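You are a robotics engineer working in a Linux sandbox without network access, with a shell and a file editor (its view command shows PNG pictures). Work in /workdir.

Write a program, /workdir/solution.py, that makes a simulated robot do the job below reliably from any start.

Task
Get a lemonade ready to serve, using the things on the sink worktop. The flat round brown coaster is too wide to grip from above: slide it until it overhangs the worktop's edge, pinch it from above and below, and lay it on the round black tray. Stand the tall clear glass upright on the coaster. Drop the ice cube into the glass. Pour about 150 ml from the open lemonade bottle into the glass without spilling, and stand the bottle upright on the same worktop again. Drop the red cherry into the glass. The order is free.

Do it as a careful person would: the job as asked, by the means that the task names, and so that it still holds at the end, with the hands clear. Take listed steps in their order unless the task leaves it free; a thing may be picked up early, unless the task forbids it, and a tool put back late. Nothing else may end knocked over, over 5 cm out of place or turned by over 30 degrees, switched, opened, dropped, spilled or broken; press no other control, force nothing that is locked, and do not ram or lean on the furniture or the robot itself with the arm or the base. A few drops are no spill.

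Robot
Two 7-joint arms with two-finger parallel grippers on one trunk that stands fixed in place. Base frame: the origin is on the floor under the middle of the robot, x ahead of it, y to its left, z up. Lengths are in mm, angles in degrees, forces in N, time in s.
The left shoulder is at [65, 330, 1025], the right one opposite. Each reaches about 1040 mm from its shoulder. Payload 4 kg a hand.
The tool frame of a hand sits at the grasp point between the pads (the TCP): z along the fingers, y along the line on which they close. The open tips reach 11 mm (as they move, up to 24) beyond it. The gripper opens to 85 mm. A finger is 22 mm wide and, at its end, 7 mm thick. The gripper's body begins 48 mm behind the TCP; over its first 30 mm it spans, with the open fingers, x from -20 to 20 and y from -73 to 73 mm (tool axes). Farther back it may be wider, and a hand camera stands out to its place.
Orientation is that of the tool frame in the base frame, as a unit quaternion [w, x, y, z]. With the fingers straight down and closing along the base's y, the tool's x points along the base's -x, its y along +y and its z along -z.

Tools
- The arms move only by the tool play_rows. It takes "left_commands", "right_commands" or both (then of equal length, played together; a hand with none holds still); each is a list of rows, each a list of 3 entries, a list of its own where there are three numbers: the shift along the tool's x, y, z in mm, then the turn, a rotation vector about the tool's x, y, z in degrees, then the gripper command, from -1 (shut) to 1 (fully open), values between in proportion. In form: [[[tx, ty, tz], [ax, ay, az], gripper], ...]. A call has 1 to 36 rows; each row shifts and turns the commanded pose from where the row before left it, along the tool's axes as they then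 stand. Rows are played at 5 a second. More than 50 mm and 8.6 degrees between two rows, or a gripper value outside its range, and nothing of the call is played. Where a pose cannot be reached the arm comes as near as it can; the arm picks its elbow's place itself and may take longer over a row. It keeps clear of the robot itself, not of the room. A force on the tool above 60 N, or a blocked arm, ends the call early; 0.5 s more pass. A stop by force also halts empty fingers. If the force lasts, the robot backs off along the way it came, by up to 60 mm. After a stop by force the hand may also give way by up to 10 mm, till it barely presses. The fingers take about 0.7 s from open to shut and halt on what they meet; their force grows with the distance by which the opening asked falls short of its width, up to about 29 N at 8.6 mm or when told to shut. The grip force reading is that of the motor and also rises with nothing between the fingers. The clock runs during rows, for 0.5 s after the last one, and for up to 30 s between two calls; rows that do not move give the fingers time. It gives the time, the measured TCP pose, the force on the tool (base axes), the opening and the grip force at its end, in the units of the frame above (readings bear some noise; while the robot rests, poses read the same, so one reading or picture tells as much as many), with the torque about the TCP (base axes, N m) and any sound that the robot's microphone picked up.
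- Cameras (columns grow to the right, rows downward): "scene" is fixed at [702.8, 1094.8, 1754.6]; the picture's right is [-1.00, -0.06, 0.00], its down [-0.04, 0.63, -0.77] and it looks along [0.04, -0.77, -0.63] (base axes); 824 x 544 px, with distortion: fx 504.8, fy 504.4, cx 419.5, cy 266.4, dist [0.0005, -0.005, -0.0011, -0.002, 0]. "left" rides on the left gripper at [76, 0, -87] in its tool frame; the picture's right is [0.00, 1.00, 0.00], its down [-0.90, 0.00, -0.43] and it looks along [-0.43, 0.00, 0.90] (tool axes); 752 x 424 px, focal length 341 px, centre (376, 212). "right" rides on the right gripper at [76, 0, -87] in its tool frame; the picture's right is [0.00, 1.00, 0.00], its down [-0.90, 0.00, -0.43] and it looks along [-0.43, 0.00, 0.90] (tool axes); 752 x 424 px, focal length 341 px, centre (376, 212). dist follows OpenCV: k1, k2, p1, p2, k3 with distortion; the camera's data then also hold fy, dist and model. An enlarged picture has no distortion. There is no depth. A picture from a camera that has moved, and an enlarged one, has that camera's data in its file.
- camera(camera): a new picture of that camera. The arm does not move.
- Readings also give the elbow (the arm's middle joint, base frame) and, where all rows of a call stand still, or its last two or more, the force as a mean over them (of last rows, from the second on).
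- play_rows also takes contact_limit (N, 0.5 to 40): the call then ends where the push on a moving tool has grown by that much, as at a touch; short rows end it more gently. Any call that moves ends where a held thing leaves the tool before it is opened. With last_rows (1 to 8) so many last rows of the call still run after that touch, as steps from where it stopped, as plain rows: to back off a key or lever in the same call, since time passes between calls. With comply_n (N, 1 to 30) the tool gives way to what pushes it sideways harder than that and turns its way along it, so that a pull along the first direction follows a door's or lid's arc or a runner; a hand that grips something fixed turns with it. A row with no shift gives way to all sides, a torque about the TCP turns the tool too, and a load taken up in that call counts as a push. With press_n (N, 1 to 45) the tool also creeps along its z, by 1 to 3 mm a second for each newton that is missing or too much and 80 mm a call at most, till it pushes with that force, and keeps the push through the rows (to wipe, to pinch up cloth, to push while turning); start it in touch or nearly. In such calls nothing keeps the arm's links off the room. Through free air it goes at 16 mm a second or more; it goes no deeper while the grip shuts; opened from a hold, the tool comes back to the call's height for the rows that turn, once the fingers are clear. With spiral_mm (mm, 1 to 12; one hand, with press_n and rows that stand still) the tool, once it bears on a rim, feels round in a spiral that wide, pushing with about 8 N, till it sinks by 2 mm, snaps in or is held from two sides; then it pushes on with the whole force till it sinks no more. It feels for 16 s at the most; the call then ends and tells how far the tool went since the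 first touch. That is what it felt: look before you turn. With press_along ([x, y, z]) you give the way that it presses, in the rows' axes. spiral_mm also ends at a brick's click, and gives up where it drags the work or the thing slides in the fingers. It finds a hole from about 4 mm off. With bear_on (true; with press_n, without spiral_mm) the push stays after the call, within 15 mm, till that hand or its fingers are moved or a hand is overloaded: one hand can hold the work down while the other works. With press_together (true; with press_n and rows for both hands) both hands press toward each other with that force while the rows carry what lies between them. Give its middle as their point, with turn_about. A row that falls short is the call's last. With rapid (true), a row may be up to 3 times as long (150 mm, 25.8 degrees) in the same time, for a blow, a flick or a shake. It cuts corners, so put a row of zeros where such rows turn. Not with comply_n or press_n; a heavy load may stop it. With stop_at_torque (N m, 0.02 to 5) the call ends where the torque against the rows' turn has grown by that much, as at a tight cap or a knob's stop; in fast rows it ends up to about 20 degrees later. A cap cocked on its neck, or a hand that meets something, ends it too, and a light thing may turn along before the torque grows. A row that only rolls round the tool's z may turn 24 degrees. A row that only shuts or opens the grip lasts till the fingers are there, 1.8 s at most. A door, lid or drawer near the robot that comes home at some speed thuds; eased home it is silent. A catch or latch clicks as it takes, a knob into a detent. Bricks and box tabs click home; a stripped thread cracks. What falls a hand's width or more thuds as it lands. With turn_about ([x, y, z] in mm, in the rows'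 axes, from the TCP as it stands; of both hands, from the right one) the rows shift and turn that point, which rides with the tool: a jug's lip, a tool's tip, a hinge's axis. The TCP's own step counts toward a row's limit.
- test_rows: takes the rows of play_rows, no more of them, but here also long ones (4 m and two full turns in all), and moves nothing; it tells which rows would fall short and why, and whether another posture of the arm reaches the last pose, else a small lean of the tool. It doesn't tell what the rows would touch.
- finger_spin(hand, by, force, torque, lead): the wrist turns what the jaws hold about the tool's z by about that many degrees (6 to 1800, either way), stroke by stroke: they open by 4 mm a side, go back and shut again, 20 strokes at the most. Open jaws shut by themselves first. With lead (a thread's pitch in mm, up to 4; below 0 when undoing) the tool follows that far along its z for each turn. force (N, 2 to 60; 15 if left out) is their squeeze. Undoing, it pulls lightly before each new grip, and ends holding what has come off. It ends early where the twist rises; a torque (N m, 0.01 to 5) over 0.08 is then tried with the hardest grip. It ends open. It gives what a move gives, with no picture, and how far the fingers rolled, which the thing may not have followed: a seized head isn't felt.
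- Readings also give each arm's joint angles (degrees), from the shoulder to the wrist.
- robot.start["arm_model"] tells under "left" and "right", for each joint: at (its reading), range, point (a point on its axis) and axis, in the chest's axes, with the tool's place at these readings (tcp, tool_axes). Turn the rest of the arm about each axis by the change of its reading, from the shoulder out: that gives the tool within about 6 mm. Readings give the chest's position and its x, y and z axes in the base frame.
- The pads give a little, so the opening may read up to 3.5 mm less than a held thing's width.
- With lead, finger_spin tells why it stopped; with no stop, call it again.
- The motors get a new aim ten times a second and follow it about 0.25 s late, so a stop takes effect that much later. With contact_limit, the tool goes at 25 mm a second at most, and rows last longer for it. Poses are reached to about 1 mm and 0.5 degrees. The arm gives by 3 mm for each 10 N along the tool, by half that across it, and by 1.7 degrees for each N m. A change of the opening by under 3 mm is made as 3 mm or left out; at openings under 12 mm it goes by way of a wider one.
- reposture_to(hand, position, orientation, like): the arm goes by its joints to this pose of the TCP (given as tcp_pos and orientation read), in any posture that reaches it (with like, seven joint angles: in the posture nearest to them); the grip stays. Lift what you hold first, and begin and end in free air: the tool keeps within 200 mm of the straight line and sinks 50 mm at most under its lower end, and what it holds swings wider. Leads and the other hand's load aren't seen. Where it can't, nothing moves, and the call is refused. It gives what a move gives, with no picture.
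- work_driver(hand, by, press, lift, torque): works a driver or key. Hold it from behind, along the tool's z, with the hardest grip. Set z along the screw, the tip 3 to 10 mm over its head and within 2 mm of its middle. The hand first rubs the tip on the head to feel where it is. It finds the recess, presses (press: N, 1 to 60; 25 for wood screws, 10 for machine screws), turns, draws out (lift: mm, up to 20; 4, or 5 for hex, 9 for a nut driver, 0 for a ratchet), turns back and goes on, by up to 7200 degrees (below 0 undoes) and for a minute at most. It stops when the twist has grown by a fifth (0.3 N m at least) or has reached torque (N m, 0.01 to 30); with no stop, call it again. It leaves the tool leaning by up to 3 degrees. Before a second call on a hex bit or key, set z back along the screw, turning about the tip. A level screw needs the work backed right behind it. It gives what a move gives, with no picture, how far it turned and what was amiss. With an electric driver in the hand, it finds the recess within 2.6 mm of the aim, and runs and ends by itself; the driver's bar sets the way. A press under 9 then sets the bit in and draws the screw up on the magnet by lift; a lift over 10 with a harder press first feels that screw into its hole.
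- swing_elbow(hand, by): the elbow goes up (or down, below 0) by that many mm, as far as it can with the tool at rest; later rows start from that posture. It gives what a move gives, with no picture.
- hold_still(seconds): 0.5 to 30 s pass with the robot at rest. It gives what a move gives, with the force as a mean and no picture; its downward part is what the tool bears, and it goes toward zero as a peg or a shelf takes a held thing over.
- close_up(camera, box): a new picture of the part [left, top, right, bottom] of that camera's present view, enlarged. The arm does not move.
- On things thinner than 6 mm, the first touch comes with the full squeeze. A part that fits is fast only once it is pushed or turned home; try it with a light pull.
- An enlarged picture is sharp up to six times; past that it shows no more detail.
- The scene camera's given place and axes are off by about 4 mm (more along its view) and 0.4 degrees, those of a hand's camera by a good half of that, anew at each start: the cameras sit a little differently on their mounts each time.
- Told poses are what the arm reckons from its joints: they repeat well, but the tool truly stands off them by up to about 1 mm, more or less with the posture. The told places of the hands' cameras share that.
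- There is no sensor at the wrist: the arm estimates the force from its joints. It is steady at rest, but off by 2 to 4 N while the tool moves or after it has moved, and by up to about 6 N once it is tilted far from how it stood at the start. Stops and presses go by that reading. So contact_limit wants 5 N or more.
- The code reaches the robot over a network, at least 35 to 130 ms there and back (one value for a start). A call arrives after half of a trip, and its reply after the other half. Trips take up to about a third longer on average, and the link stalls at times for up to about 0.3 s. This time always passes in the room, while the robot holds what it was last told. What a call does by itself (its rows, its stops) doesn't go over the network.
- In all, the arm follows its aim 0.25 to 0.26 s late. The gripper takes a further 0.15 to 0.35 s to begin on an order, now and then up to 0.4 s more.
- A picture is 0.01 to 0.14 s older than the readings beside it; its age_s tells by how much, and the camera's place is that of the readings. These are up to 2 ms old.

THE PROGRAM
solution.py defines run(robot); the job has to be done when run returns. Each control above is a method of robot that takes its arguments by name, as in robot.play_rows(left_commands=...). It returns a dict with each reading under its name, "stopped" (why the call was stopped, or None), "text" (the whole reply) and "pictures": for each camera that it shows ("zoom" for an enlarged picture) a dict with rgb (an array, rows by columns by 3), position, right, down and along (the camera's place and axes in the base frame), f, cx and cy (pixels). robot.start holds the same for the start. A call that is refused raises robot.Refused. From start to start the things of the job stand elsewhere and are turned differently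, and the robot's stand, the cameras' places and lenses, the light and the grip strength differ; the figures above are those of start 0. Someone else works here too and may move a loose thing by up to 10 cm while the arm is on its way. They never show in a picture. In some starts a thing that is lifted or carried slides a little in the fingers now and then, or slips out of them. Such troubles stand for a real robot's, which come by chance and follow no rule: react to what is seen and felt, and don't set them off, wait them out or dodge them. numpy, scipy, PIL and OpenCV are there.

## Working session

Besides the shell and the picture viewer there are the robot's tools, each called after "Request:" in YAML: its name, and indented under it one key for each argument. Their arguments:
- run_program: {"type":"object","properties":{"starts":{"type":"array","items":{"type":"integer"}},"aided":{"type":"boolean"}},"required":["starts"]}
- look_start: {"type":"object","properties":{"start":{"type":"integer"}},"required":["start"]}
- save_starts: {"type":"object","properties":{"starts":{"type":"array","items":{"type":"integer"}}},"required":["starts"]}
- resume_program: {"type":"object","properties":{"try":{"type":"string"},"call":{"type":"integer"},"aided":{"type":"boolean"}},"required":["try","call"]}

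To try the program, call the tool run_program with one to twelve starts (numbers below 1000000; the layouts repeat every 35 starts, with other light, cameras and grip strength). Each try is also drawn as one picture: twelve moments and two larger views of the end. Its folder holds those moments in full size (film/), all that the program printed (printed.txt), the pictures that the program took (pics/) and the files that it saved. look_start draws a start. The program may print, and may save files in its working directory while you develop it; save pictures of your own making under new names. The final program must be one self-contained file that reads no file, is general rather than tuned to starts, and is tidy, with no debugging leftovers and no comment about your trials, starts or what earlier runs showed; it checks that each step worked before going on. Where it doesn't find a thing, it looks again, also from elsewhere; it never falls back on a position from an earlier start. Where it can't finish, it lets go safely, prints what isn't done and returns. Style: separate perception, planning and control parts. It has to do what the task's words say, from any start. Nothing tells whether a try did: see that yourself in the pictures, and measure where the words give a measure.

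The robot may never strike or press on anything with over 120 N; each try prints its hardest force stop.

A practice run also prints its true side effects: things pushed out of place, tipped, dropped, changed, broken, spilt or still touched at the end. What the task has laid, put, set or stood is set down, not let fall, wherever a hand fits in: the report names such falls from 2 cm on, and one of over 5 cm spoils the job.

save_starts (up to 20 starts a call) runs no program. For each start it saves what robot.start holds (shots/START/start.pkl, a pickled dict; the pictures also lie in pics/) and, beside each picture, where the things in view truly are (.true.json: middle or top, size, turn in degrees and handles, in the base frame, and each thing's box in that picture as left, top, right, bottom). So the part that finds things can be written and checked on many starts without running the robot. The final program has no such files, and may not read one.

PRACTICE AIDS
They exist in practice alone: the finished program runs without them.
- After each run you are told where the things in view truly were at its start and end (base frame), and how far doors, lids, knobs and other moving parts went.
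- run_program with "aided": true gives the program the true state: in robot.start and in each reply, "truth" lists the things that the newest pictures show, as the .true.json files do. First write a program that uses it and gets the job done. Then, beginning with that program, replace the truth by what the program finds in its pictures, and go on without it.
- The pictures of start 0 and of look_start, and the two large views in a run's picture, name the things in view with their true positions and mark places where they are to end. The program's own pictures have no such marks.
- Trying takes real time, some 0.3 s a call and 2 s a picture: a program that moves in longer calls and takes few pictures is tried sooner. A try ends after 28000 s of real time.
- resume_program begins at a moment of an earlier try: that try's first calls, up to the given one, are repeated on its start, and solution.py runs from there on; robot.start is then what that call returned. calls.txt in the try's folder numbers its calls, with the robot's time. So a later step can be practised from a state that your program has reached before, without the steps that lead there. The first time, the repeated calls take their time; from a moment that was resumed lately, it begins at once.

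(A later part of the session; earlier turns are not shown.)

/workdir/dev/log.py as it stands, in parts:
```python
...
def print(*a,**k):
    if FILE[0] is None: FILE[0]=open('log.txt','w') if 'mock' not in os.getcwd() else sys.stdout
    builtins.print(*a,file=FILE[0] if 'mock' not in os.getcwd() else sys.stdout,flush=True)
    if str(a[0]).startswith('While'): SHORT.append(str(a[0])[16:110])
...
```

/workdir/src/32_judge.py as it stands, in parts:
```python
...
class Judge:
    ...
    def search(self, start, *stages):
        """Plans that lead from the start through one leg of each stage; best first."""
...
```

```bash
cd /workdir; ls runs | tail -30; wc -l src/*.py; cat dev/lg.sh; cat dev/log.py; ls runs/024_start164
```

```text
021_start108
021_start109
021_start110
021_start112
021_start113
021_start114
021_start116
021_start117
021_start118
021_start120
021_start131
022_start109
023_start108
023_start109
023_start112
023_start113
023_start114
023_start120
024_start156
024_start157
024_start158
024_start159
024_start160
024_start163
024_start164
024_start165
024_start167
024_start168
024_start169
024_start171
    20 src/00_head.py
    15 src/05_things.py
   108 src/10_geometry.py
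   192 src/15_world.py
   122 src/20_picture.py
   141 src/22_patterns.py
   178 src/24_find.py
    62 src/26_pour_sight.py
   100 src/30_arm.py
   163 src/32_judge.py
   325 src/34_moves.py
   110 src/36_planner.py
   169 src/40_control.py
   108 src/50_job.py
    94 src/52_look.py
    61 src/53_pouring.py
   193 src/54_steps.py
   110 src/56_pour.py
  2271 total
#!/bin/bash
# lg.sh RUN START PATTERN BEFORE AFTER [nth]
grep -v " pic " /workdir/runs/$1_start$2/log.txt | sed 's/^ *[0-9]*r *[0-9.]* *//; s/ q \[[^]]*\]//; s/\.0\b//g; s/, /,/g; s/  */ /g; s/While trying to//' | grep -E -B${4:-6} -A${5:-2} -m${6:-1} "$3" | cut -c1-${W:-200}


# ---------------- dev tail: logging and dataset (perception is the real one) ----------------
import os, pickle, time, traceback
NAMES={'tray':'round tray','coaster':'coaster','glass':'tall glass','ice':'ice cube','bottle':'lemonade bottle','cherry':'cocktail cherry','cap':'lid','spray':'spray bottle','soap':'washing-up liquid','top':'right sink unit worktop'}
TRUE={};LOG=[];T0=time.time();CUR={'tag':'survey'};JOB=[None];EXTRA=[]
import builtins,sys
FILE=[None];SHORT=[]
def print(*a,**k):
    if FILE[0] is None: FILE[0]=open('log.txt','w') if 'mock' not in os.getcwd() else sys.stdout
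    builtins.print(*a,file=FILE[0] if 'mock' not in os.getcwd() else sys.stdout,flush=True)
    if str(a[0]).startswith('While'): SHORT.append(str(a[0])[16:110])
def slid():
    J=JOB[0];o=[]
    for h in J.hands.values() if J else ():
        if h.hold and h.hold.name in TRUE:
            n=h.hold.name;c=h.measured.place(h.hold.point(UP*SHAPES[n][-1][1]/2));o.append('%s%s t%s'%(n,np.round(TRUE[n]['centre']-c).astype(int).tolist(),TRUE[n]['tilt']))
    return ' '.join(o)
def note_truth(reply):
    for t in reply.get('truth',[]):
        for k,v in NAMES.items():
            if t['name']==v:
                if k!='top' and k in TRUE and np.linalg.norm(np.array(t['centre'])-TRUE[k]['centre'])>4 and not (JOB[0] and JOB[0].holder(k)):
                    print('      truth: %s %s -> %s tilt %s'%(k,TRUE[k]['centre'],t['centre'],t['tilt']))
                TRUE[k]=t
def true_foot(k):
    t=TRUE[k]; return vec(t['centre'],t['foot_top_z'][0] if k!='coaster' else t['centre'][2]-3)
def err(k): return np.round(JOB[0].world.places[k]-true_foot(k)).astype(int).tolist() if k in TRUE else np.round(JOB[0].world.places[k]).tolist()
_call=Link.call
def call(self,tool,**kw):
    t=time.time()
    try: r=_call(self,tool,**kw)
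    except Trouble as e:
        print('   REFUSED',tool,e); raise
    note_truth(r); dt=time.time()-t
    if tool in('play_rows','reposture_to','hold_still','swing_elbow'):
        side='left' if ('left_commands' in kw or kw.get('hand')=='left' or (tool=='hold_still' and JOB[0].hands['left'].hold)) else 'right';k=side+'_'
        rows=kw.get(k+'commands',[])
        extra=[l for l in r['text'].split('\n') if not l.startswith(('left_','right_','chest','clock','stops so far','head pan')) and 'joints allow' not in l]
        print(f"{time.time()-T0:5.0f}r {dt:4.1f} {r['clock']:6.1f} {side[0]} {tool[:4]}{len(rows):3d}",[round(x) for x in r[k+'tcp_pos']],'F',[round(x) for x in r[k+'wrist_force']],'w',r[k+'gripper_width'],round(r[k+'finger_force'],1),'q',[round(x) for x in r[k+'joint angles']],slid(),(r['stopped'] or '')[:110],str(extra or '')[:150])
    elif tool=='test_rows':
        if 'fall short' in r['text']: print('   test_rows:',r['text'][:200])
    else:
        p=next(iter(r['pictures'].values()));J=JOB[0]
        LOG.append(dict(tag=CUR['tag'],tool=tool,camera=kw['camera'],position=np.array(p['position']),f=p['f'],cx=p['cx'],truth={k:dict(v) for k,v in TRUE.items()},shown=[t['name'] for t in r.get('truth',[])],clock=self.clock,
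            hands={s:(h.measured.p,h.measured.R,h.width,h.hold.name if h.hold else None,h.posture) for s,h in J.hands.items()},eyes={s:h.eye for s,h in J.hands.items()},
            holds={s:(h.hold.foot,h.hold.upright) for s,h in J.hands.items() if h.hold},places=dict(J.world.places) if J.world else {},real=dt,**({'world':(tuple(vars(J.world.worktop).values()),J.world.clutter,J.world.ice_yaw)} if J.world else {}),**CUR.get('more',{})))
        print(f"{time.time()-T0:5.0f}r {dt:4.1f}        pic {len(LOG)-1} {tool} {kw['camera']} {CUR['tag']}")
    return r
Link.call=call
def wrap_(owner,name):
    def deco(f):
        old=getattr(owner,name) if owner else globals()[name]
        new=lambda *a,**k: f(old,*a,**k)
        setattr(owner,name,new) if owner else globals().__setitem__(name,new)
    return deco
@wrap_(None,'sightings')
def _(old,world,name,*a):
    F=old(world,name,*a);S=sorted(F,key=lambda s:-s.score);CUR['s_'+name]=' '.join('%.2f'%s.score for s in S[:1]+[s for s in S if apart(s.place,S[0].place)>15][:1]);return F
@wrap_(Crew,'look_for')
def _(old,self,name,hand):
    st=[f.name for f in traceback.extract_stack() if f.name not in('_','<lambda>','shift_of')];CUR['tag']=st[-1]+':'+name;was=dict(self.world.places)
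    try: return old(self,name,hand)
    finally: print('      look',len(LOG)-2,CUR['tag'],CUR.get('s_'+name),'err',err(name),*['MOVED %s %s err %s'%(k,np.round(v-was[k]),err(k)) for k,v in self.world.places.items() if apart(v,was[k])>15])
@wrap_(Crew,'inspect')
def _(old,self,name,place,slants):
    CUR['tag']='inspect:'+name;r=old(self,name,place,slants);print('      inspect',len(LOG)-2,name,np.round(place),r,CUR.get('s_'+name),err(name) if r else '');return r
@wrap_(Crew,'tour')
def _(old,self,views): CUR['tag']='survey'; return old(self,views)
@wrap_(Crew,'survey')
def _(old,self):
    old(self);w=self.world.worktop
    print('      survey',*['%s %s %s;'%(k,CUR.get('s_'+k,''),err(k)) for k in self.world.places],'top',np.round(w.origin),round(w.azimuth,1),w.right_end,w.left_end,'clutter',[np.round(w.coordinates(c[0])).tolist() for c in self.world.clutter],'eyes',[np.round(h.eye-EYE,1).tolist() for h in self.hands.values()])
@wrap_(None,'novelty')
def _(old,*a): v=old(*a);print('      novelty',len(LOG)-1,'%.1f'%v);return v
@wrap_(None,'find_slide')
def _(old,p,pose,hold,sideways):
    v=old(p,pose,hold,sideways);LOG[-1]['tag']='slide' if sideways<10 else 'neck'
    if v.any() or sideways>10: print('      '+LOG[-1]['tag'],len(LOG)-1,hold.name,np.round(v))
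    return v
@wrap_(Job,'recover')
def _(old,self,trouble):
    if not isinstance(trouble,Trouble): print(''.join(traceback.format_exception(trouble)));SHORT.append('BUG')
    return old(self,trouble)
@wrap_(Pouring,'look')
def _(old,self): CUR['tag']='level';CUR['more']=dict(angle=self.angle,glass=self.glass);return old(self)
@wrap_(Pouring,'serve')
def _(old,self): CUR['tag']='neck';CUR['pouring']=self;return old(self)
@wrap_(Pouring,'measure')
def _(old,self):
    r=old(self);print('      pour',len(LOG)-1,'t %.1f angle %.1f amount %.0f'%(self.hand.link.clock,self.angle,self.amount),r);return r
def run(robot):
    note_truth(robot.start)
    JOB[0]=job=Job(robot);end='crash'
    try: end=job.work();[f(job) for f in EXTRA]
    except Exception: SHORT.append(traceback.format_exc()[-400:]);print(traceback.format_exc())
    print('UNDONE',end);builtins.print('UNDONE',end,'ml %.0f'%job.poured,'clock %.0f'%job.link.clock,*SHORT[-6:],sep='; ')
    pickle.dump(LOG,open('log.pkl','wb'))
calls.txt
film
film.png
log.pkl
log.txt
pics
printed.txt
solution.py
```

```bash
cd /workdir; cat src/54_steps.py
```

```text
@dataclass
class Step:
    what: str
    do: Callable
    needs: tuple            # things whose places must be known
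    is_done: Callable
    after: "Step" = None


class Job(Crew):
    """The steps of the job."""

    def __init__(self, robot):
        super().__init__(robot)
        self.poured = 0.0

    def place_of(self, name):
        if name not in self.world.places:
            raise Lost(name)
        return self.world.places[name]

    def plans_for(self, plan_step, *needed):
        """Plans for a step with these things; the glass or the bottle is first stood aside if it is in the way."""
        plans = plan_step(self.planner())
        if plans:
            return plans
        aside = self.planner().make_room(plan_step, needed)
        if not aside:
            raise Blocked(f"no hand can get at the {needed[0]}")
        hold, down = aside[0].hold, aside[0].legs[1].poses[-1]
        self.stand(self.take_upright(hold.name, aside), down.place(hold.foot))
        raise Changed(f"the {hold.name} was in the way")

    def approach(self, name, plans):
        """Brings a hand near a thing, looking at it on the way; gives the hand and the rest of its leg."""
        plan, planned = self.begin(plans, f"take the {name}"), self.world
        hand, leg, shift = self.hands[plan.side], plan.legs[0], np.zeros(3)
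        for pose in leg.poses[:leg.looks]:
            hand.move([pose.moved(shift)], STEADY)
            self.look_for(name, hand)
            shift = self.world.places[name] - planned.places[name]
            turned = abs(wrap(self.world.ice_yaw - planned.ice_yaw, 90)) if name == "ice" else 0.0
            room = self.present_planner().judge.hand_gap(hand.side, [p.moved(shift) for p in leg.poses], leg)
            if np.linalg.norm(shift) > 15 or turned > 10 or room < -3:
                raise Changed(f"the {name} or something near it is not where it was")
        return hand, replace(leg, poses=[pose.moved(shift) for pose in leg.poses[leg.looks:]])

    def shift_of(self, name, hand, planned):
        """Looks at the thing to which a hand is bringing something; gives how far it is off the planned place."""
        self.look_for(name, hand)
        if apart(planned, self.world.places[name]) > 15:
            raise Changed(f"the {name} is not where it was")
        return self.world.places[name] - planned

    # ---- the coaster ----

    def draw_coaster_to_edge(self):
        hand, leg = self.approach("coaster", self.plans_for(Planner.push, "coaster"))
        start = leg.poses[-1]
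        hand.move([start.moved(UP * 10)], SLOW)
        touched = hand.feel(start.moved(-UP * 12), 6.0)
        rise = hand.pose.p[2] - start.p[2]
        if not touched or rise > 3.0:
            raise Trouble("the fingertips did not come down on the worktop")
        hand.move([start.moved(UP * (rise + 1.8))], CREEP)
        moves = self.planner().moves
        drawn = next(moves.draws(replace(hand.state, hold=leg.takes)), None)
        if drawn is None:
            raise Changed("the coaster would come too near the worktop's corner")
        hand.move(drawn.poses, SLOW)
        self.world = self.world.with_place("coaster", self.world.set_down("coaster", hand.pose.place(leg.takes.foot)))
        hand.move(next(moves.leaves(replace(hand.state, hold=leg.takes))).poses, STEADY)
        self.look_for("coaster", hand)

    def pinch_coaster(self):
        plans = self.planner().pinch()
        if not plans:
            self.draw_coaster_to_edge()
            plans = self.planner().pinch()
        hand, leg = self.approach("coaster", plans)
        before, pinch = leg.poses
        hand.move([before, pinch.backed(16)], STEADY)
        if hand.feel(pinch):
            hand.move([hand.pose.backed(8)], SLOW)
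        hand.take(Hold.of("coaster", self.world.places["coaster"], hand.pose))
        return hand

    def lay_coaster(self):
        hand = self.holder("coaster") or self.pinch_coaster()
        moves = self.planner().moves
        carry, lowering = self.onward(hand, moves.lays, moves.lowerings).legs
        hand.carry(carry.poses[:-1])
        with suppress(Lost):
            self.shift_of("tray", hand, self.world.places["tray"])
        hand.move(carry.poses[-1:], SLOW)
        self.world = self.world.with_place("coaster", self.world.places["tray"] + UP * TRAY_FLOOR)
        hand.open_to(lowering.opening)
        hand.move(lowering.poses[:-1], (5.0, 1.0))
        hand.move(lowering.poses[-1:], STEADY)
        self.look_for("coaster", hand)

    # ---- glass and bottle ----

    def take_upright(self, name, plans):
        hand, leg = self.approach(name, plans)
        hand.move(leg.poses, SLOW)
        hand.take(leg.takes)
        return hand

    def carry_upright(self, hand, poses):
        """Carries the glass or the bottle in short stretches, and looks after each whether it has slid down.
        The hand's own camera sees the bottle's neck only when it has slid far."""
        name, planned = hand.hold.name, hand.hold.foot
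        for pose in sweep([hand.pose, *poses], 45.0, 13.0)[1:]:
            hand.move([pose], STEADY)
            hand.hold = hand.hold.slid(find_slide(hand.picture(), hand.measured, hand.hold, 6) * UP)
            if np.linalg.norm(hand.hold.foot - planned) > 10:
                foot = hand.pose.place(hand.hold.foot)
                if foot[2] > self.world.set_down(name, foot)[2] + 10:
                    raise Changed(f"the {name} has slid in the fingers")
                self.set_down(hand)
                raise Lost(name)

    def set_down(self, hand):
        """Lowers what a hand holds till it rests, and lets it go there."""
        name, foot = hand.hold.name, hand.pose.place(hand.hold.foot)
        place = self.world.set_down(name, foot)
        below = hand.pose.moved(place - foot - UP * 35)
        if not hand.feel(below) or (hand.pose.p[2] > below.p[2] + 43 and not hand.feel(below)):
            raise Trouble(f"the {name} met nothing to stand on")
        self.world = self.world.with_move(name, place)
        hand.open_to(OPEN)

    def stand(self, hand, goal, base=None):
        """Stands the held thing at a place, or on a base that is looked at before and after."""
        name, moves, shift = hand.hold.name, self.planner().moves, np.zeros(3)
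        carry, release = self.onward(hand, moves.carries(goal, bool(base)), moves.releases).legs
        *way, over, down = carry.poses
        self.carry_upright(hand, way)
        if base:
            shift = self.shift_of(base, hand, self.world.places[base])
        self.carry_upright(hand, [holding(hand.hold.foot, over.place(carry.carries.foot) + shift, over.R)])
        self.set_down(hand)
        hand.move([pose.moved(hand.pose.p - down.p) for pose in release.poses], STEADY)
        if base:
            self.look_for(base, hand)
        self.look_for(name, hand)

    def stand_glass(self):
        goal = self.world.places["coaster"] + UP * COASTER_THICKNESS
        hand = self.holder("glass") or self.take_upright(
            "glass", self.plans_for(lambda planner: planner.shift("glass", goal, halts=True), "glass"))
        self.stand(hand, self.world.places["coaster"] + UP * COASTER_THICKNESS, "coaster")

    # ---- ice and cherry ----

    def take_small(self, name):
        hand, leg = self.approach(name, self.plans_for(lambda planner: planner.drop(name), name, "glass"))
        above, grasp = leg.poses
        hand.move([above], STEADY)
        if hand.feel(grasp):
            if hand.pose.gap(grasp)[0] > 6:
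                raise Trouble(f"a finger came down on the {name}")
            hand.move([hand.pose.moved(UP * 3)], CREEP)
        hand.take(leg.takes)
        return hand

    def drop(self, name):
        hand = self.holder(name) or self.take_small(name)
        *way, view, near, over = self.onward(hand, self.planner().moves.drops).legs[0].poses
        glass = self.world.places["glass"]
        lower_part = glass + corners((-40, 40), (-40, 40), (0, 75))
        hand.carry([*way, view])
        self.shift_of("glass", hand, glass)
        before = hand.picture(lower_part)
        hand.move([near], STEADY)
        shift = self.shift_of("glass", hand, glass)
        hand.move([over.moved(shift)], SLOW)
        hand.open_to(hand.width + 18)
        self.world = self.world.with_place(name, glass + shift + UP * GLASS_FLOOR)
        hand.move([near, view], STEADY)
        if novelty(before, hand.picture(lower_part), glass) < 3.0:
            self.make_sure_of_drop(name)
        else:
            self.look_for("glass", hand)

    def make_sure_of_drop(self, name):
        """A thing that was let go over the glass but is not seen in it is there only if it is nowhere else."""
        inside = self.world.places[name]
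        if not self.relocate(name):
            self.world = self.world.with_place(name, inside)
```

```bash
cd /workdir; cat src/40_control.py src/50_job.py
```

```text
# ======================================================================
# Control
# ======================================================================

FAST, STEADY, SLOW, CREEP = (45.0, 8.0), (24.0, 4.5), (12.0, 3.0), (2.5, 1.0)   # mm and degrees a row
ROWS_A_CALL = 36
GRIPS = {  # the openings asked in turn, and the widths that the thing may then have; the soft cherry is eased into
    "coaster": ((0.0,), 3, 10), "glass": ((0.0,), 56, 68), "bottle": ((0.0,), 52, 70), "ice": ((0.0,), 21, 30),
    "cherry": ((28.0, 22.0, 17.7), 14, 23)}


class Trouble(Exception):
    """A step did not go as planned."""


class Link:
    """The calls to the robot, and its latest readings."""

    def __init__(self, robot):
        self.robot, self.readings = robot, robot.start

    @property
    def clock(self):
        return self.readings["clock"]

    def call(self, tool, **arguments):
        try:
            reply = getattr(self.robot, tool)(**arguments)
        except self.robot.Refused as refusal:
            raise Trouble(f"{tool} was refused: {refusal}") from refusal
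        if "left_tcp_pos" in reply:
            self.readings = reply
        return reply


class Hand:
    """One arm with its gripper and its camera."""

    def __init__(self, link, side):
        self.link, self.side = link, side
        self.opening, self.hold = OPEN, None
        self.goal, self.settles_at = None, -1.0
        self.lens = Picture(link.readings["pictures"][side]).in_frame(self.measured)
        self.eye = find_eye(self.lens)

    def reading(self, name):
        return self.link.readings[f"{self.side}_{name}"]

    @property
    def measured(self):
        w, x, y, z = self.reading("orientation")
        return Pose(np.array(self.reading("tcp_pos"), float), Rotation.from_quat([x, y, z, w]).as_matrix())

    @property
    def pose(self):
        """Where the hand comes to rest: the readings show that only a while after a move."""
        return self.goal if self.link.clock < self.settles_at else self.measured

    @property
    def posture(self):
        return np.array(self.reading("joint angles"), float)

    @property
    def width(self):
        return float(np.clip(self.reading("gripper_width"), 0.0, OPEN))

    @property
    def state(self):
        """The hand as it is now, as the beginning of a plan."""
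        return Plan(self.side, (self.pose,), (self.posture,), self.hold)

    def has(self, name):
        _, low, high = GRIPS[name]
        return low <= self.width <= high and self.reading("finger_force") > 0.8

    def rows(self, poses):
        """The rows that lead through these poses, the first of which is where the hand stands."""
        return [[a.local(b.p).tolist(), rotation_vector(a.R.T @ b.R).tolist(), 2 * self.opening / OPEN - 1]
                for a, b in zip(poses, poses[1:])]

    def play(self, poses, **options):
        """Plays a row for each step between the poses; gives the reason if the hand was stopped."""
        for begin in range(0, len(poses) - 1, ROWS_A_CALL):
            part, self.settles_at = poses[begin:begin + ROWS_A_CALL + 1], -1.0
            stopped = self.link.call("play_rows", **{f"{self.side}_commands": self.rows(part)}, **options)["stopped"]
            if stopped or (self.hold and not self.has(self.hold.name)):
                return stopped or "its load is gone"
            distance, angle = self.measured.gap(part[-1])
            if distance > 10 or angle > 4:
                return f"it fell short by {distance:.0f} mm and {angle:.0f} degrees"
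            self.goal, self.settles_at = part[-1], self.link.clock + 0.8
        return None

    def can_follow(self, poses):
        reply = self.link.call("test_rows", **{f"{self.side}_commands": self.rows([self.pose, *poses])})
        return "fall short" not in reply["text"]

    def move(self, poses, pace=FAST):
        """Goes through the poses in straight lines, and makes sure of the arrival and of the load."""
        passed = [self.pose]
        for pose in poses:
            if max(passed[-1].gap(pose)) > 0.7:
                passed += sweep([passed[-1], pose], *pace)
        stopped = self.play(passed[1:])
        if stopped:
            raise Trouble(f"the {self.side} hand was stopped: {stopped}")

    def carry(self, poses):
        """Like move, but makes sure first that the load has come up."""
        self.move(poses[:1], STEADY)
        self.move(poses[1:], STEADY)

    def nudge(self, pose):
        """Plays at least one row toward a pose, however near it is."""
        stopped = self.play(sweep([self.pose, pose], *SLOW))
        if stopped:
            raise Trouble(f"the {self.side} hand was stopped: {stopped}")

    def feel(self, pose, force=7.0):
        """Creeps toward a pose until something is touched; tells whether something was."""
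        touched = self.play(sweep([self.pose, pose], *CREEP), contact_limit=force)
        if self.hold and not self.has(self.hold.name):
            raise Trouble(f"the {self.hold.name} has left the {self.side} hand")
        return bool(touched)

    def swing(self, pose, posture):
        """Goes by the joints into another posture; tells whether the robot found a way."""
        x, y, z, w = Rotation.from_matrix(pose.R).as_quat().tolist()
        self.settles_at = -1.0
        try:
            stopped = self.link.call("reposture_to", hand=self.side, position=pose.p.tolist(),
                                     orientation=[w, x, y, z], like=posture.tolist())["stopped"]
        except Trouble:
            return False
        if stopped:
            raise Trouble(f"the {self.side} arm was stopped: {stopped}")
        return True

    def raise_elbow(self):
        self.link.call("swing_elbow", hand=self.side, by=400)

    def open_to(self, opening):
        self.opening, self.hold = float(min(opening, OPEN)), None
        self.play([self.pose] * 2)

    def take(self, hold):
        """Shuts the fingers and makes sure that the thing is between them."""
        wide = self.opening
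        for opening in GRIPS[hold.name][0]:
            self.open_to(opening)
        if not self.has(hold.name):
            width = self.width
            self.open_to(wide)
            raise Trouble(f"the fingers shut to {width:.0f} mm and did not hold the {hold.name}")
        self.hold = hold

    def picture(self, around=None):
        """The camera's whole view, or the part of it around some points, enlarged."""
        if around is None:
            data = self.link.call("camera", camera=self.side)["pictures"][self.side]
        else:
            box = self.lens.box_around(self.pose.local(around))
            data = self.link.call("close_up", camera=self.side, box=box)["pictures"]["zoom"]
        pose, fingers = self.measured, [finger_parts(self.width, side) for side in (1, -1)]
        hidden = [np.vstack(pair) for parts in fingers for pair in zip(parts, parts[1:3])]
        hidden += [np.vstack([parts[2], parts[2] - UP * 25]) for parts in fingers]
        return Picture({**data, "position": pose.place(self.eye)}, [pose.place(part) for part in hidden])


# ======================================================================
# The job
# ======================================================================

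class Changed(Trouble):
    """Something is not where the plan had it, so that a new plan is needed."""


class Blocked(Trouble):
    """There is no plan for a step while the things stand as they do."""


class Lost(Trouble):
    """A thing is not seen where it was looked for."""

    def __init__(self, name):
        super().__init__(f"the {name} is not in sight")
        self.name = name


class Crew:
    """Both hands, with what they know of the room: moves them about and keeps that knowledge fresh."""

    def __init__(self, robot):
        start = robot.start
        self.link = Link(robot)
        self.hands = {side: Hand(self.link, side) for side in SIDES}
        self.arms = {side: Arm(start["arm_model"][side], start["chest position"], start["chest axes"])
                     for side in SIDES}
        self.stations = {side: station(side, self.arms[side]) for side in SIDES}
        self.world, self.setbacks = None, 0

    def holder(self, name):
        return next((hand for hand in self.hands.values() if hand.hold and hand.hold.name == name), None)

    def planner(self):
        """A planner that takes an idle arm to be at its station."""
        return self.planner_with({side: hand.state if hand.hold else self.stations[side]
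                                  for side, hand in self.hands.items()})

    def present_planner(self):
        return self.planner_with({side: hand.state for side, hand in self.hands.items()})

    def planner_with(self, bystanders):
        return Planner(self.arms, self.world, bystanders, float(np.clip(self.setbacks - 1, 0, 4)) / 2)

    def straighten(self, hand):
        """Raises an elbow that has sunk to one side."""
        arm = self.arms[hand.side]
        if arm.swivel(arm.links(hand.posture[None]))[0] > 35:
            hand.raise_elbow()

    def onward(self, hand, *stages, such_that=bool):
        """The best plan that goes on from where the hand is, and that the robot can follow."""
        self.stand_by(OTHER[hand.side])
        self.straighten(hand)
        for plan in self.present_planner().onward(hand.state, *stages)[:6]:
            if hand.can_follow(plan.poses[1:]) and such_that(plan):
                return plan
        raise Trouble(f"the {hand.side} hand has no way to go on")

    # ---- moving a free hand ----

    def travel(self, plan):
        """Brings a hand to the plan's first pose, in a posture that suits the plan; tells whether there was a way."""
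        hand, planner = self.hands[plan.side], self.present_planner()
        hand.move(planner.escape(hand.state, hand.width), STEADY)
        hand.opening = plan.legs[0].opening
        if self.go_directly(hand, plan, planner.SUITABLE) and planner.suits(hand.state, plan):
            return True
        return self.go_with_swing(hand, plan) or self.go_directly(hand, plan, np.inf)

    def go_directly(self, hand, plan, limit):
        way = self.present_planner().direct_way(hand.state, plan, limit)
        if way is None or not hand.can_follow([*way, *plan.poses[1:]]):
            return False
        hand.move(way)
        self.straighten(hand)
        return True

    def go_with_swing(self, hand, plan):
        up, downs = self.present_planner().ways_with_swing(hand.state, plan)
        hand.move(up.poses[1:])
        for down in downs[:4]:
            if hand.swing(down.poses[0], down.postures[0]):
                hand.move(down.poses[1:])
                self.straighten(hand)
                return True
        return False

    def stand_by(self, side):
        hand, plan = self.hands[side], self.stations[side]
        if not hand.hold and hand.pose.gap(plan.poses[0])[0] > 20 and not self.travel(plan):
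            raise Trouble(f"the {side} hand cannot get out of the way")

    def begin(self, plans, what):
        """Brings a hand to the beginning of the first plan that the robot can follow."""
        firsts = list({id(plan.legs[0]): plan.legs[0] for plan in plans}.values())
        for alike in ([plan for plan in plans if plan.legs[0] is leg] for leg in firsts[:5]):
            hand = self.hands[alike[0].side]
            self.stand_by(OTHER[hand.side])
            if self.travel(alike[0]):
                for plan in alike:
                    if hand.can_follow(plan.poses):
                        return plan
        raise Trouble(f"no way was found to {what}")
```

```bash
cd /workdir; W=230 dev/lg.sh 024 164 "load is gone" 30 8; cat runs/024_start164/printed.txt
```

```text
82.4 r repo 0 [454,-350,1270] F [-3,-1,-1] w 85.1 0 
83.2 r play 1 [453,-349,1248] F [-2,-2,0] w 85.1 0 
85.8 r play 3 [419,-351,1242] F [0,-1,0] w 85.1 0.2 
117.1 r play 1 [419,-352,1270] F [-1,-2,1] w 85.1 0.3 
129.4 r repo 0 [289,-658,1271] F [0,-1,0] w 85.1 0.1 
130.2 r play 1 [290,-658,1269] F [-1,-1,0] w 85.1 0.1 
136.8 l play 24 [618,312,1024] F [1,-1,-1] w 85.1 0 
 inspect 19 ice [759. 360. 910.] True 0.62 0.12 [762,362,910]
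 survey tray [722,149,910]; bottle 0.59 0.14 [873,384,910]; coaster 0.79 0.34 [758,-130,910]; cherry 0.69 0.19 [560,-32,910]; cap 0.77 0.21 [851,498,910]; glass 0.74 0.33 [771,-314,910]; ice 0.62 0.12 [762,362,910]; top [476. 151.
145.7 l play 12 [289,658,1269] F [0,1,-1] w 85.1 0 
149.9 r play 16 [689,-131,1061] F [-1,-1,-1] w 55.2 0 
 look 21 approach:coaster 0.67 0.15 err [758,-130,910]
152.5 r play 4 [750,-132,990] F [-2,-1,-1] w 55.2 0 
 look 23 approach:coaster 0.65 0.17 err [758,-130,910]
154.6 r play 4 [819,-132,955] F [-2,-1,-1] w 55.2 0.1 
 look 25 approach:coaster 0.49 0.27 err [759,-129,910]
156.2 r play 2 [820,-132,941] F [-1,-2,0] w 55.2 0 
158.3 r play 9 [820,-132,933] F [-1,-2,0] w 55.2 0.1 stopped in row 7 (right hand): the force on the tool changed by as much as was asked; the commanded pose now l ["stopped in row 7 (right hand): the force on the tool changed by 
159.3 r play 2 [819,-130,934] F [0,-1,0] w 55.2 0.1 
164.7 r play 24 [531,-128,934] F [-2,-1,-1] w 55.2 0.1 
167.1 r play 9 [488,-128,1044] F [-1,-2,0] w 55.2 0.1 
 look 27 draw_coaster_to_edge:coaster 0.78 0.14 err [487,-129,910]
171 r play 6 [489,-128,1268] F [-1,-2,0] w 49.9 0 
175.8 r repo 0 [400,-96,1270] F [-1,-1,-1] w 50.4 0.2 
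177.6 r play 6 [399,-97,1033] F [-2,0,0] w 50.4 0 
 look 29 approach:coaster 0.67 0.16 err [487,-129,910]
180.9 r play 9 [427,-108,914] F [-2,-2,-1] w 49.9 0.1 
182.8 r play 7 [442,-113,914] F [-3,-2,0] w 50.4 0 
184.5 r play 1 [442,-113,914] F [-3,-2,0] w 6.1 27.4 
186.3 r play 4 [442,-113,994] F [-2,-1,-1] w 6.4 0.8 
 lay the coaster on the tray: the right hand was stopped: its load is gone.
187.7 r play 1 [441,-113,994] F [-2,-2,-1] w 30.7 0 
190.6 r play 7 [441,-112,1270] F [-3,-2,-1] w 84.8 0 ['heard: thud,thud']
197.9 r repo 0 [289,-658,1270] F [-1,-1,1] w 84.8 0.1 
199.2 l play 1 [289,658,1270] F [-1,1,0] w 85.1 0.1 
204.8 l repo 0 [350,-129,1269] F [1,2,0] w 85.1 0 
207.4 l play 6 [351,-129,1004] F [0,0,0] w 85.1 0 
211.2 l play 6 [350,-129,1270] F [-1,-1,2] w 85.1 0 
219.3 l repo 0 [290,657,1270] F [-1,-1,0] w 85.1 0.1 
UNDONE; ['lay the coaster on the tray', 'stand the glass on the coaster', 'pour the lemonade']; ml 0; clock 1723; lay the coaster on the tray: the right hand was stopped: its load is gone.; lay the coaster on the tray: the coaster is not in sight.; lay the coaster on the tray: the coaster is not in sight.
```

View /workdir/runs/024_start164/film.png

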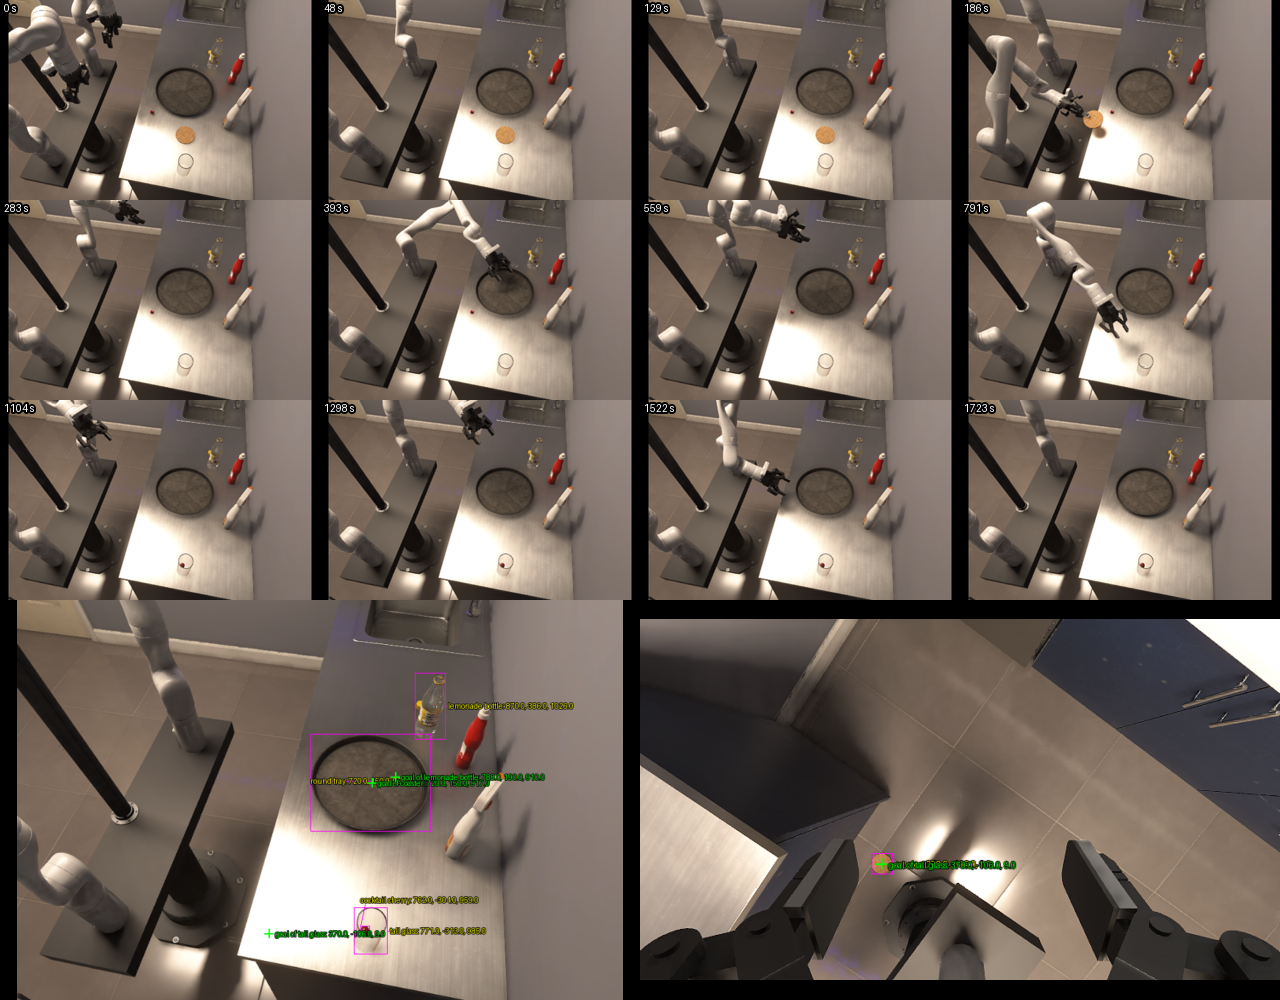

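```bash
cd /workdir; cat src/56_pour.py; ls runs/024_start164/film; grep -l "load is gone\|has left the" runs/*/log.txt runs/*/printed.txt 2>/dev/null
```

```text
    # ---- the lemonade ----

    def pour(self):
        hand = self.holder("bottle") or self.take_upright("bottle", self.plans_for(Planner.pour, "bottle", "glass"))
        planner, glass = self.planner(), self.world.places["glass"]
        plan = self.onward(hand, planner.moves.pour_starts, planner.moves.pours, such_that=planner.watch)
        carry = plan.legs[0]
        self.carry_upright(hand, carry.poses)
        watcher = self.hands[self.begin(planner.watch(plan), "watch the glass").side]
        shift = self.shift_of("glass", watcher, glass)
        self.world = self.world.with_move("glass", glass + shift / 3)
        displaced = sum(volume for name, volume in DISPLACES.items() if self.lies(name, "glass", GLASS_RADIUS))
        pouring = Pouring(hand, watcher, replace(carry.tilt, glass=glass + shift / 3), glass + shift, self.poured,
                          displaced)
        try:
            pouring.serve()
        finally:
            self.poured = max(self.poured, pouring.amount)
            if hand.has("bottle"):
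                pouring.tip_to(0.0)

    def stand_bottle(self):
        """The bottle goes back to where it stood, or else to a free place."""
        home = self.world.places["bottle"]
        places = [home, home, *self.planner().moves.free_places("bottle", home)[::2]]
        self.stand(self.holder("bottle"), places[self.setbacks % len(places)])

    # ---- the whole job ----

    def steps(self):
        """The steps in the order in which they are tried; one that cannot be done yet is taken up again later."""
        coaster = Step("lay the coaster on the tray", self.lay_coaster, ("coaster",),
                       lambda: self.lies("coaster", "tray", 110))
        glass = Step("stand the glass on the coaster", self.stand_glass, ("coaster", "glass"),
                     lambda: self.lies("glass", "coaster", 14), after=coaster)
        drops = [Step(f"drop the {name} into the glass", partial(self.drop, name), ("glass", name),
                      partial(self.lies, name, "glass", GLASS_RADIUS)) for name in ("ice", "cherry")]
        pour = Step("pour the lemonade", self.pour, ("glass", "bottle"), lambda: self.poured > SERVING - 15,
                    after=glass)
        bottle = Step("stand the bottle on the worktop", self.stand_bottle, ("bottle",),
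                      lambda: "bottle" in self.world.places and not self.holder("bottle"))
        return [coaster, glass, *drops, pour, bottle]

    def lies(self, name, base, within):
        return not self.holder(name) and self.world.rests_on(name, base, within)

    def recover(self, trouble):
        """Finds again what has slipped from a hand or gone out of sight; tells whether that worked."""
        lost = [trouble.name] if isinstance(trouble, Lost) else []
        for hand in self.hands.values():
            if hand.hold and not hand.has(hand.hold.name):
                name, below = hand.hold.name, hand.pose.place(hand.hold.foot)
                self.world = self.world.with_place(name, self.world.set_down(name, below))
                hand.open_to(WIDTHS[name] + 25)
                lost.append(name)
        return all(self.relocate(name) for name in lost)

    def put_back(self):
        """Stands what a hand holds where it was taken, so that it can be taken anew."""
        for hand in self.hands.values():
            if hand.hold:
                self.stand(hand, self.place_of(hand.hold.name))

    def attempt(self, step):
        """Tries a step until it is done, with a new grip now and then; tells whether it is."""
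        for setbacks in range(12):
            if step.is_done():
                break
            self.setbacks = setbacks
            try:
                for name in step.needs:
                    self.place_of(name)
                if setbacks % 4 == 3 and any(hand.hold for hand in self.hands.values()):
                    self.put_back()
                else:
                    step.do()
            except (Trouble, LookupError, ValueError) as trouble:
                print(f"While trying to {step.what}: {trouble}.")
                if isinstance(trouble, Blocked) or not self.recover(trouble):
                    break
        return step.is_done()

    def let_go(self):
        """Sets down whatever is still held: where it was taken, or else straight below the hand."""
        with suppress(Trouble):
            self.put_back()
        for side, hand in self.hands.items():
            with suppress(Trouble):
                if hand.hold:
                    self.set_down(hand)
                self.stand_by(side)

    def work(self):
        """Does the job; gives the steps that are not done."""
        steps = self.steps()
        try:
            self.survey()
        except Lost as trouble:
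            print(f"The worktop was not found: {trouble}.")
            return [step.what for step in steps]
        for step in steps * 3:
            if (step.after is None or step.after.is_done()) and not self.attempt(step):
                self.let_go()
        return [step.what for step in steps if not step.is_done()]


def run(robot):
    undone = Job(robot).work()
    print("Not done: " + "; ".join(undone) + "." if undone else "The lemonade is ready.")
00_0s.png
01_48s.png
02_129s.png
03_186s.png
04_283s.png
05_393s.png
06_559s.png
07_791s.png
08_1104s.png
09_1298s.png
10_1522s.png
11_1723s.png
runs/012_start15/log.txt
runs/012_start5/log.txt
runs/024_start164/log.txt
runs/009_start1/printed.txt
runs/009_start4/printed.txt
runs/024_start164/printed.txt
```

```bash
cd /workdir; for f in $(grep -l "load is gone\|has left the\|held thing\|left the tool" runs/*/log.txt); do echo == $f; grep -v " pic " $f | sed 's/^ *[0-9]*r *[0-9.]* *//; s/ q \[[^]]*\]//; s/\.0\b//g; s/, /,/g; s/  */ /g' | grep -B3 -A3 -m2 "While.*\(load is gone\|has left\|hand was stopped\)" | cut -c1-220; done 2>&1 | head -120
```

```text
== runs/012_start0/log.txt
 inspect 204 glass [770. 49. 920.] True 0.72 0.45 [-2,0,0]
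588 l play 15 [290,657,1269] F [2,3,-1] w 85.1 0 cherry[-1,-1,-2] t15 
593 r play 15 [614,-34,1043] F [-1,-3,-3] w 17.1 0.1 cherry[-77,-87,-102] t130 stopped in row 15 (right hand): the held thing left the tool; the commanded pose is now the measured one ['heard: thud','stopped in row 15 (r
While trying to drop the cherry into the glass: the right hand was stopped: stopped in row 15 (right hand): the held thing left the tool; the commanded pose is now the measured one.
 truth: cherry [544,-117,924] -> [544,-143,919] tilt 100
594.4 r play 1 [614,-34,1043] F [0,-3,-3] w 45.1 0 
596.2 r play 4 [477,-30,1024] F [0,-3,-3] w 85.1 0.1 
== runs/012_start15/log.txt
382.1 r play 18 [557,-179,940] F [0,1,-1] w 56.4 0 ['head pan,tilt: [3.4,45]']
383.5 r play 1 [558,-179,940] F [0,0,2] w 18.4 2.1 ['head pan,tilt: [3.4,45]']
389.2 r play 23 [561,-71,1045] F [1,1,1] w 18.4 1.6 cherry[-2,-2,-2] t15 ['head pan,tilt: [3.4,45]']
While trying to drop the cherry into the glass: the right hand was stopped: its load is gone.
 truth: cherry [566,-69,1026] -> [661,-109,923] tilt 100
390.7 r play 1 [561,-71,1044] F [1,1,2] w 45.3 0.1 ['head pan,tilt: [3.4,45]']
397.3 r play 16 [287,-657,1269] F [1,3,1] w 85.1 0.1 ['head pan,tilt: [3.4,45]']
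--
429.6 r play 18 [661,-108,944] F [0,0,1] w 55.9 0.1 ['head pan,tilt: [3.4,45]']
431 r play 1 [661,-107,944] F [0,0,0] w 19.1 3.7 ['head pan,tilt: [3.4,45]']
433.7 r play 23 [661,-108,1112] F [1,1,-1] w 17.2 0.1 cherry[131,19,-169] t175 stopped in row 9 (right hand): the held thing left the tool; the commanded pose is now the measured one ['head pan,tilt: [3.4,45]','heard: th
While trying to drop the cherry into the glass: the right hand was stopped: stopped in row 9 (right hand): the held thing left the tool; the commanded pose is now the measured one.
435.1 r play 1 [660,-108,1112] F [1,1,-2] w 45.3 0 ['head pan,tilt: [3.4,45]']
438 r play 8 [516,-106,1024] F [2,1,1] w 85.1 0.1 ['head pan,tilt: [3.4,45]']
440.8 r play 6 [558,-1,1024] F [1,0,1] w 85.1 0 ['head pan,tilt: [3.4,45]']
== runs/012_start26/log.txt
165 r play 29 [553,-522,1174] F [0,-2,1] w 5.9 34.2 coaster[3,6,-4] t40 
 look 37 lay_coaster:tray 0.74 0.36 err [1,3,0]
168 r play 16 [552,-522,1060] F [1,-1,0] w 0 26.4 coaster[-56,-24,-106] t0 stopped in row 10 (right hand): the held thing left the tool; the commanded pose is now the measured one ['stopped in row 10 (right hand): the he
While trying to lay the coaster on the tray: the right hand was stopped: stopped in row 10 (right hand): the held thing left the tool; the commanded pose is now the measured one.
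169.4 r play 1 [552,-522,1060] F [1,-2,0] w 30.8 0 
173.7 r play 9 [480,-393,1001] F [1,-4,2] w 85 0 
176 r play 6 [536,-387,1006] F [2,-4,1] w 85 0 
--
 truth: glass [537,-525,995] -> [428,-614,995] tilt 0
 truth: cherry [539,-518,943] -> [431,-607,943] tilt 100
469.1 l play 14 [632,-473,1025] F [1,2,-4] w 58.1 34.8 bottle[-1,2,0] t2 stopped in row 14 (left hand): the arm was blocked; the commanded pose is now the measured one ['stopped in row 14 (left hand): the arm was blocked
While trying to pour the lemonade: the left hand was stopped: stopped in row 14 (left hand): the arm was blocked; the commanded pose is now the measured one.
470.1 r play 1 [343,-590,1114] F [0,-3,3] w 85 0.1 bottle[-1,2,1] t2 
 look 117 pour:glass 0.63 0.27 err [11,3,-10] MOVED cherry [-96. -87. -10.] err [8,-4,-4] MOVED glass [-96. -87. -10.] err [11,3,-10]
While trying to pour the lemonade: the glass is not where it was.
== runs/012_start3/log.txt
137.1 r play 32 [696,-59,1169] F [0,0,0] w 6 36 coaster[0,1,-3] t40 
 look 31 lay_coaster:tray 0.71 0.41 err [1,4,0]
141.1 r play 16 [696,-60,1000] F [-1,0,1] w 0 27.5 coaster[1,14,-47] t0 stopped in row 15 (right hand): the held thing left the tool; the commanded pose is now the measured one ['stopped in row 15 (right hand): the held 
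While trying to lay the coaster on the tray: the right hand was stopped: stopped in row 15 (right hand): the held thing left the tool; the commanded pose is now the measured one.
142.5 r play 1 [696,-60,999] F [0,0,1] w 30.8 0.1 
148 r play 22 [595,-45,1006] F [1,3,0] w 85.2 0 
 inspect 33 coaster [732. -45. 914.] True 0.73 0.29 [0,1,0]
--
258.4 r play 18 [560,-232,939] F [1,0,2] w 56.4 0.1 
259.7 r play 1 [560,-232,939] F [1,0,2] w 19.2 4.9 
261.4 r play 23 [560,-232,1015] F [0,1,0] w 17.2 0.1 cherry[-4,-5,-78] t0 stopped in row 5 (right hand): the held thing left the tool; the commanded pose is now the measured one ['stopped in row 5 (right hand): the held 
While trying to drop the cherry into the glass: the right hand was stopped: stopped in row 5 (right hand): the held thing left the tool; the commanded pose is now the measured one.
262.9 r play 1 [560,-232,1015] F [0,0,0] w 45.2 0 
266.5 r play 14 [289,-658,1269] F [-1,-1,-1] w 85.2 0 
273.1 l repo 0 [421,-192,1270] F [0,2,1] w 85.2 0.1 
== runs/012_start5/log.txt
149.4 l play 7 [446,-218,914] F [0,3,-1] w 50.5 0 
151.6 l play 1 [446,-218,913] F [0,3,-1] w 6 28.6 
156.7 l play 21 [700,60,1049] F [-1,0,-1] w 0 21.9 coaster[61,-11,-90] t8 
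While trying to lay the coaster on the tray: the left hand was stopped: its load is gone.
 truth: coaster [795,35,928] -> [800,33,917] tilt 0
157.8 l play 1 [699,61,1048] F [0,0,-2] w 30.8 0.1 
161.6 l play 14 [595,47,1007] F [2,2,-3] w 85.2 0.1 
== runs/024_start164/log.txt
182.8 r play 7 [442,-113,914] F [-3,-2,0] w 50.4 0 
184.5 r play 1 [442,-113,914] F [-3,-2,0] w 6.1 27.4 
186.3 r play 4 [442,-113,994] F [-2,-1,-1] w 6.4 0.8 
While trying to lay the coaster on the tray: the right hand was stopped: its load is gone.
187.7 r play 1 [441,-113,994] F [-2,-2,-1] w 30.7 0 
190.6 r play 7 [441,-112,1270] F [-3,-2,-1] w 84.8 0 ['heard: thud,thud']
197.9 r repo 0 [289,-658,1270] F [-1,-1,1] w 84.8 0.1 
== runs/024_start167/log.txt
397.4 r play 1 [560,-29,936] F [0,0,0] w 22.1 0 
398.4 r play 1 [560,-29,936] F [0,0,0] w 19 7.6 
399.8 r play 3 [560,-29,964] F [1,-1,0] w 18 0 stopped in row 2 (right hand): the held thing left the tool; the commanded pose is now the measured one ['stopped in row 2 (right hand): the held thing left the tool; the co
While trying to drop the cherry into the glass: the right hand was stopped: stopped in row 2 (right hand): the held thing left the tool; the commanded pose is now the measured one.
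401.2 r play 1 [560,-29,964] F [1,-1,0] w 44.9 0.2 
405.1 r play 9 [414,-28,1021] F [3,-1,-3] w 84.7 0 
 inspect 87 cherry [560. -29. 910.] True 0.78 0.09 [561,-29,910]
```

```bash
cd /workdir; python - <<'E'
import re,glob
for f in sorted(glob.glob('runs/0*/log.txt')):
    L=[l for l in open(f) if ' w ' in l and ' F ' in l]
    prev={}
    rows=[]
    for l in L:
        m=re.search(r'([\d.]+) ([lr]) (\w+) +(\d+) (\[[^]]*\]) F \[[^]]*\] w ([\d.-]+) ([\d.-]+)',l)
        if not m: continue
        rows.append((m.group(2),float(m.group(1)),float(m.group(6)),float(m.group(7)),m.group(5),m.group(4)))
    for s in 'lr':
        R=[r for r in rows if r[0]==s]
        for i in range(1,len(R)-1):
            a,b,c=R[i-1:i+2]
            if a[3]>15 and b[3]<0.7*a[3] and abs(a[2]-b[2])<3:
                print(f[5:-8],s,[ (r[1],r[2],r[3],r[5]) for r in R[i-1:i+4]])
E
```

```text
024_start164 r [(184.5, 6.1, 27.4, '1'), (186.3, 6.4, 0.8, '4'), (187.7, 30.7, 0.0, '1'), (190.6, 84.8, 0.0, '7'), (197.9, 84.8, 0.1, '0')]
```

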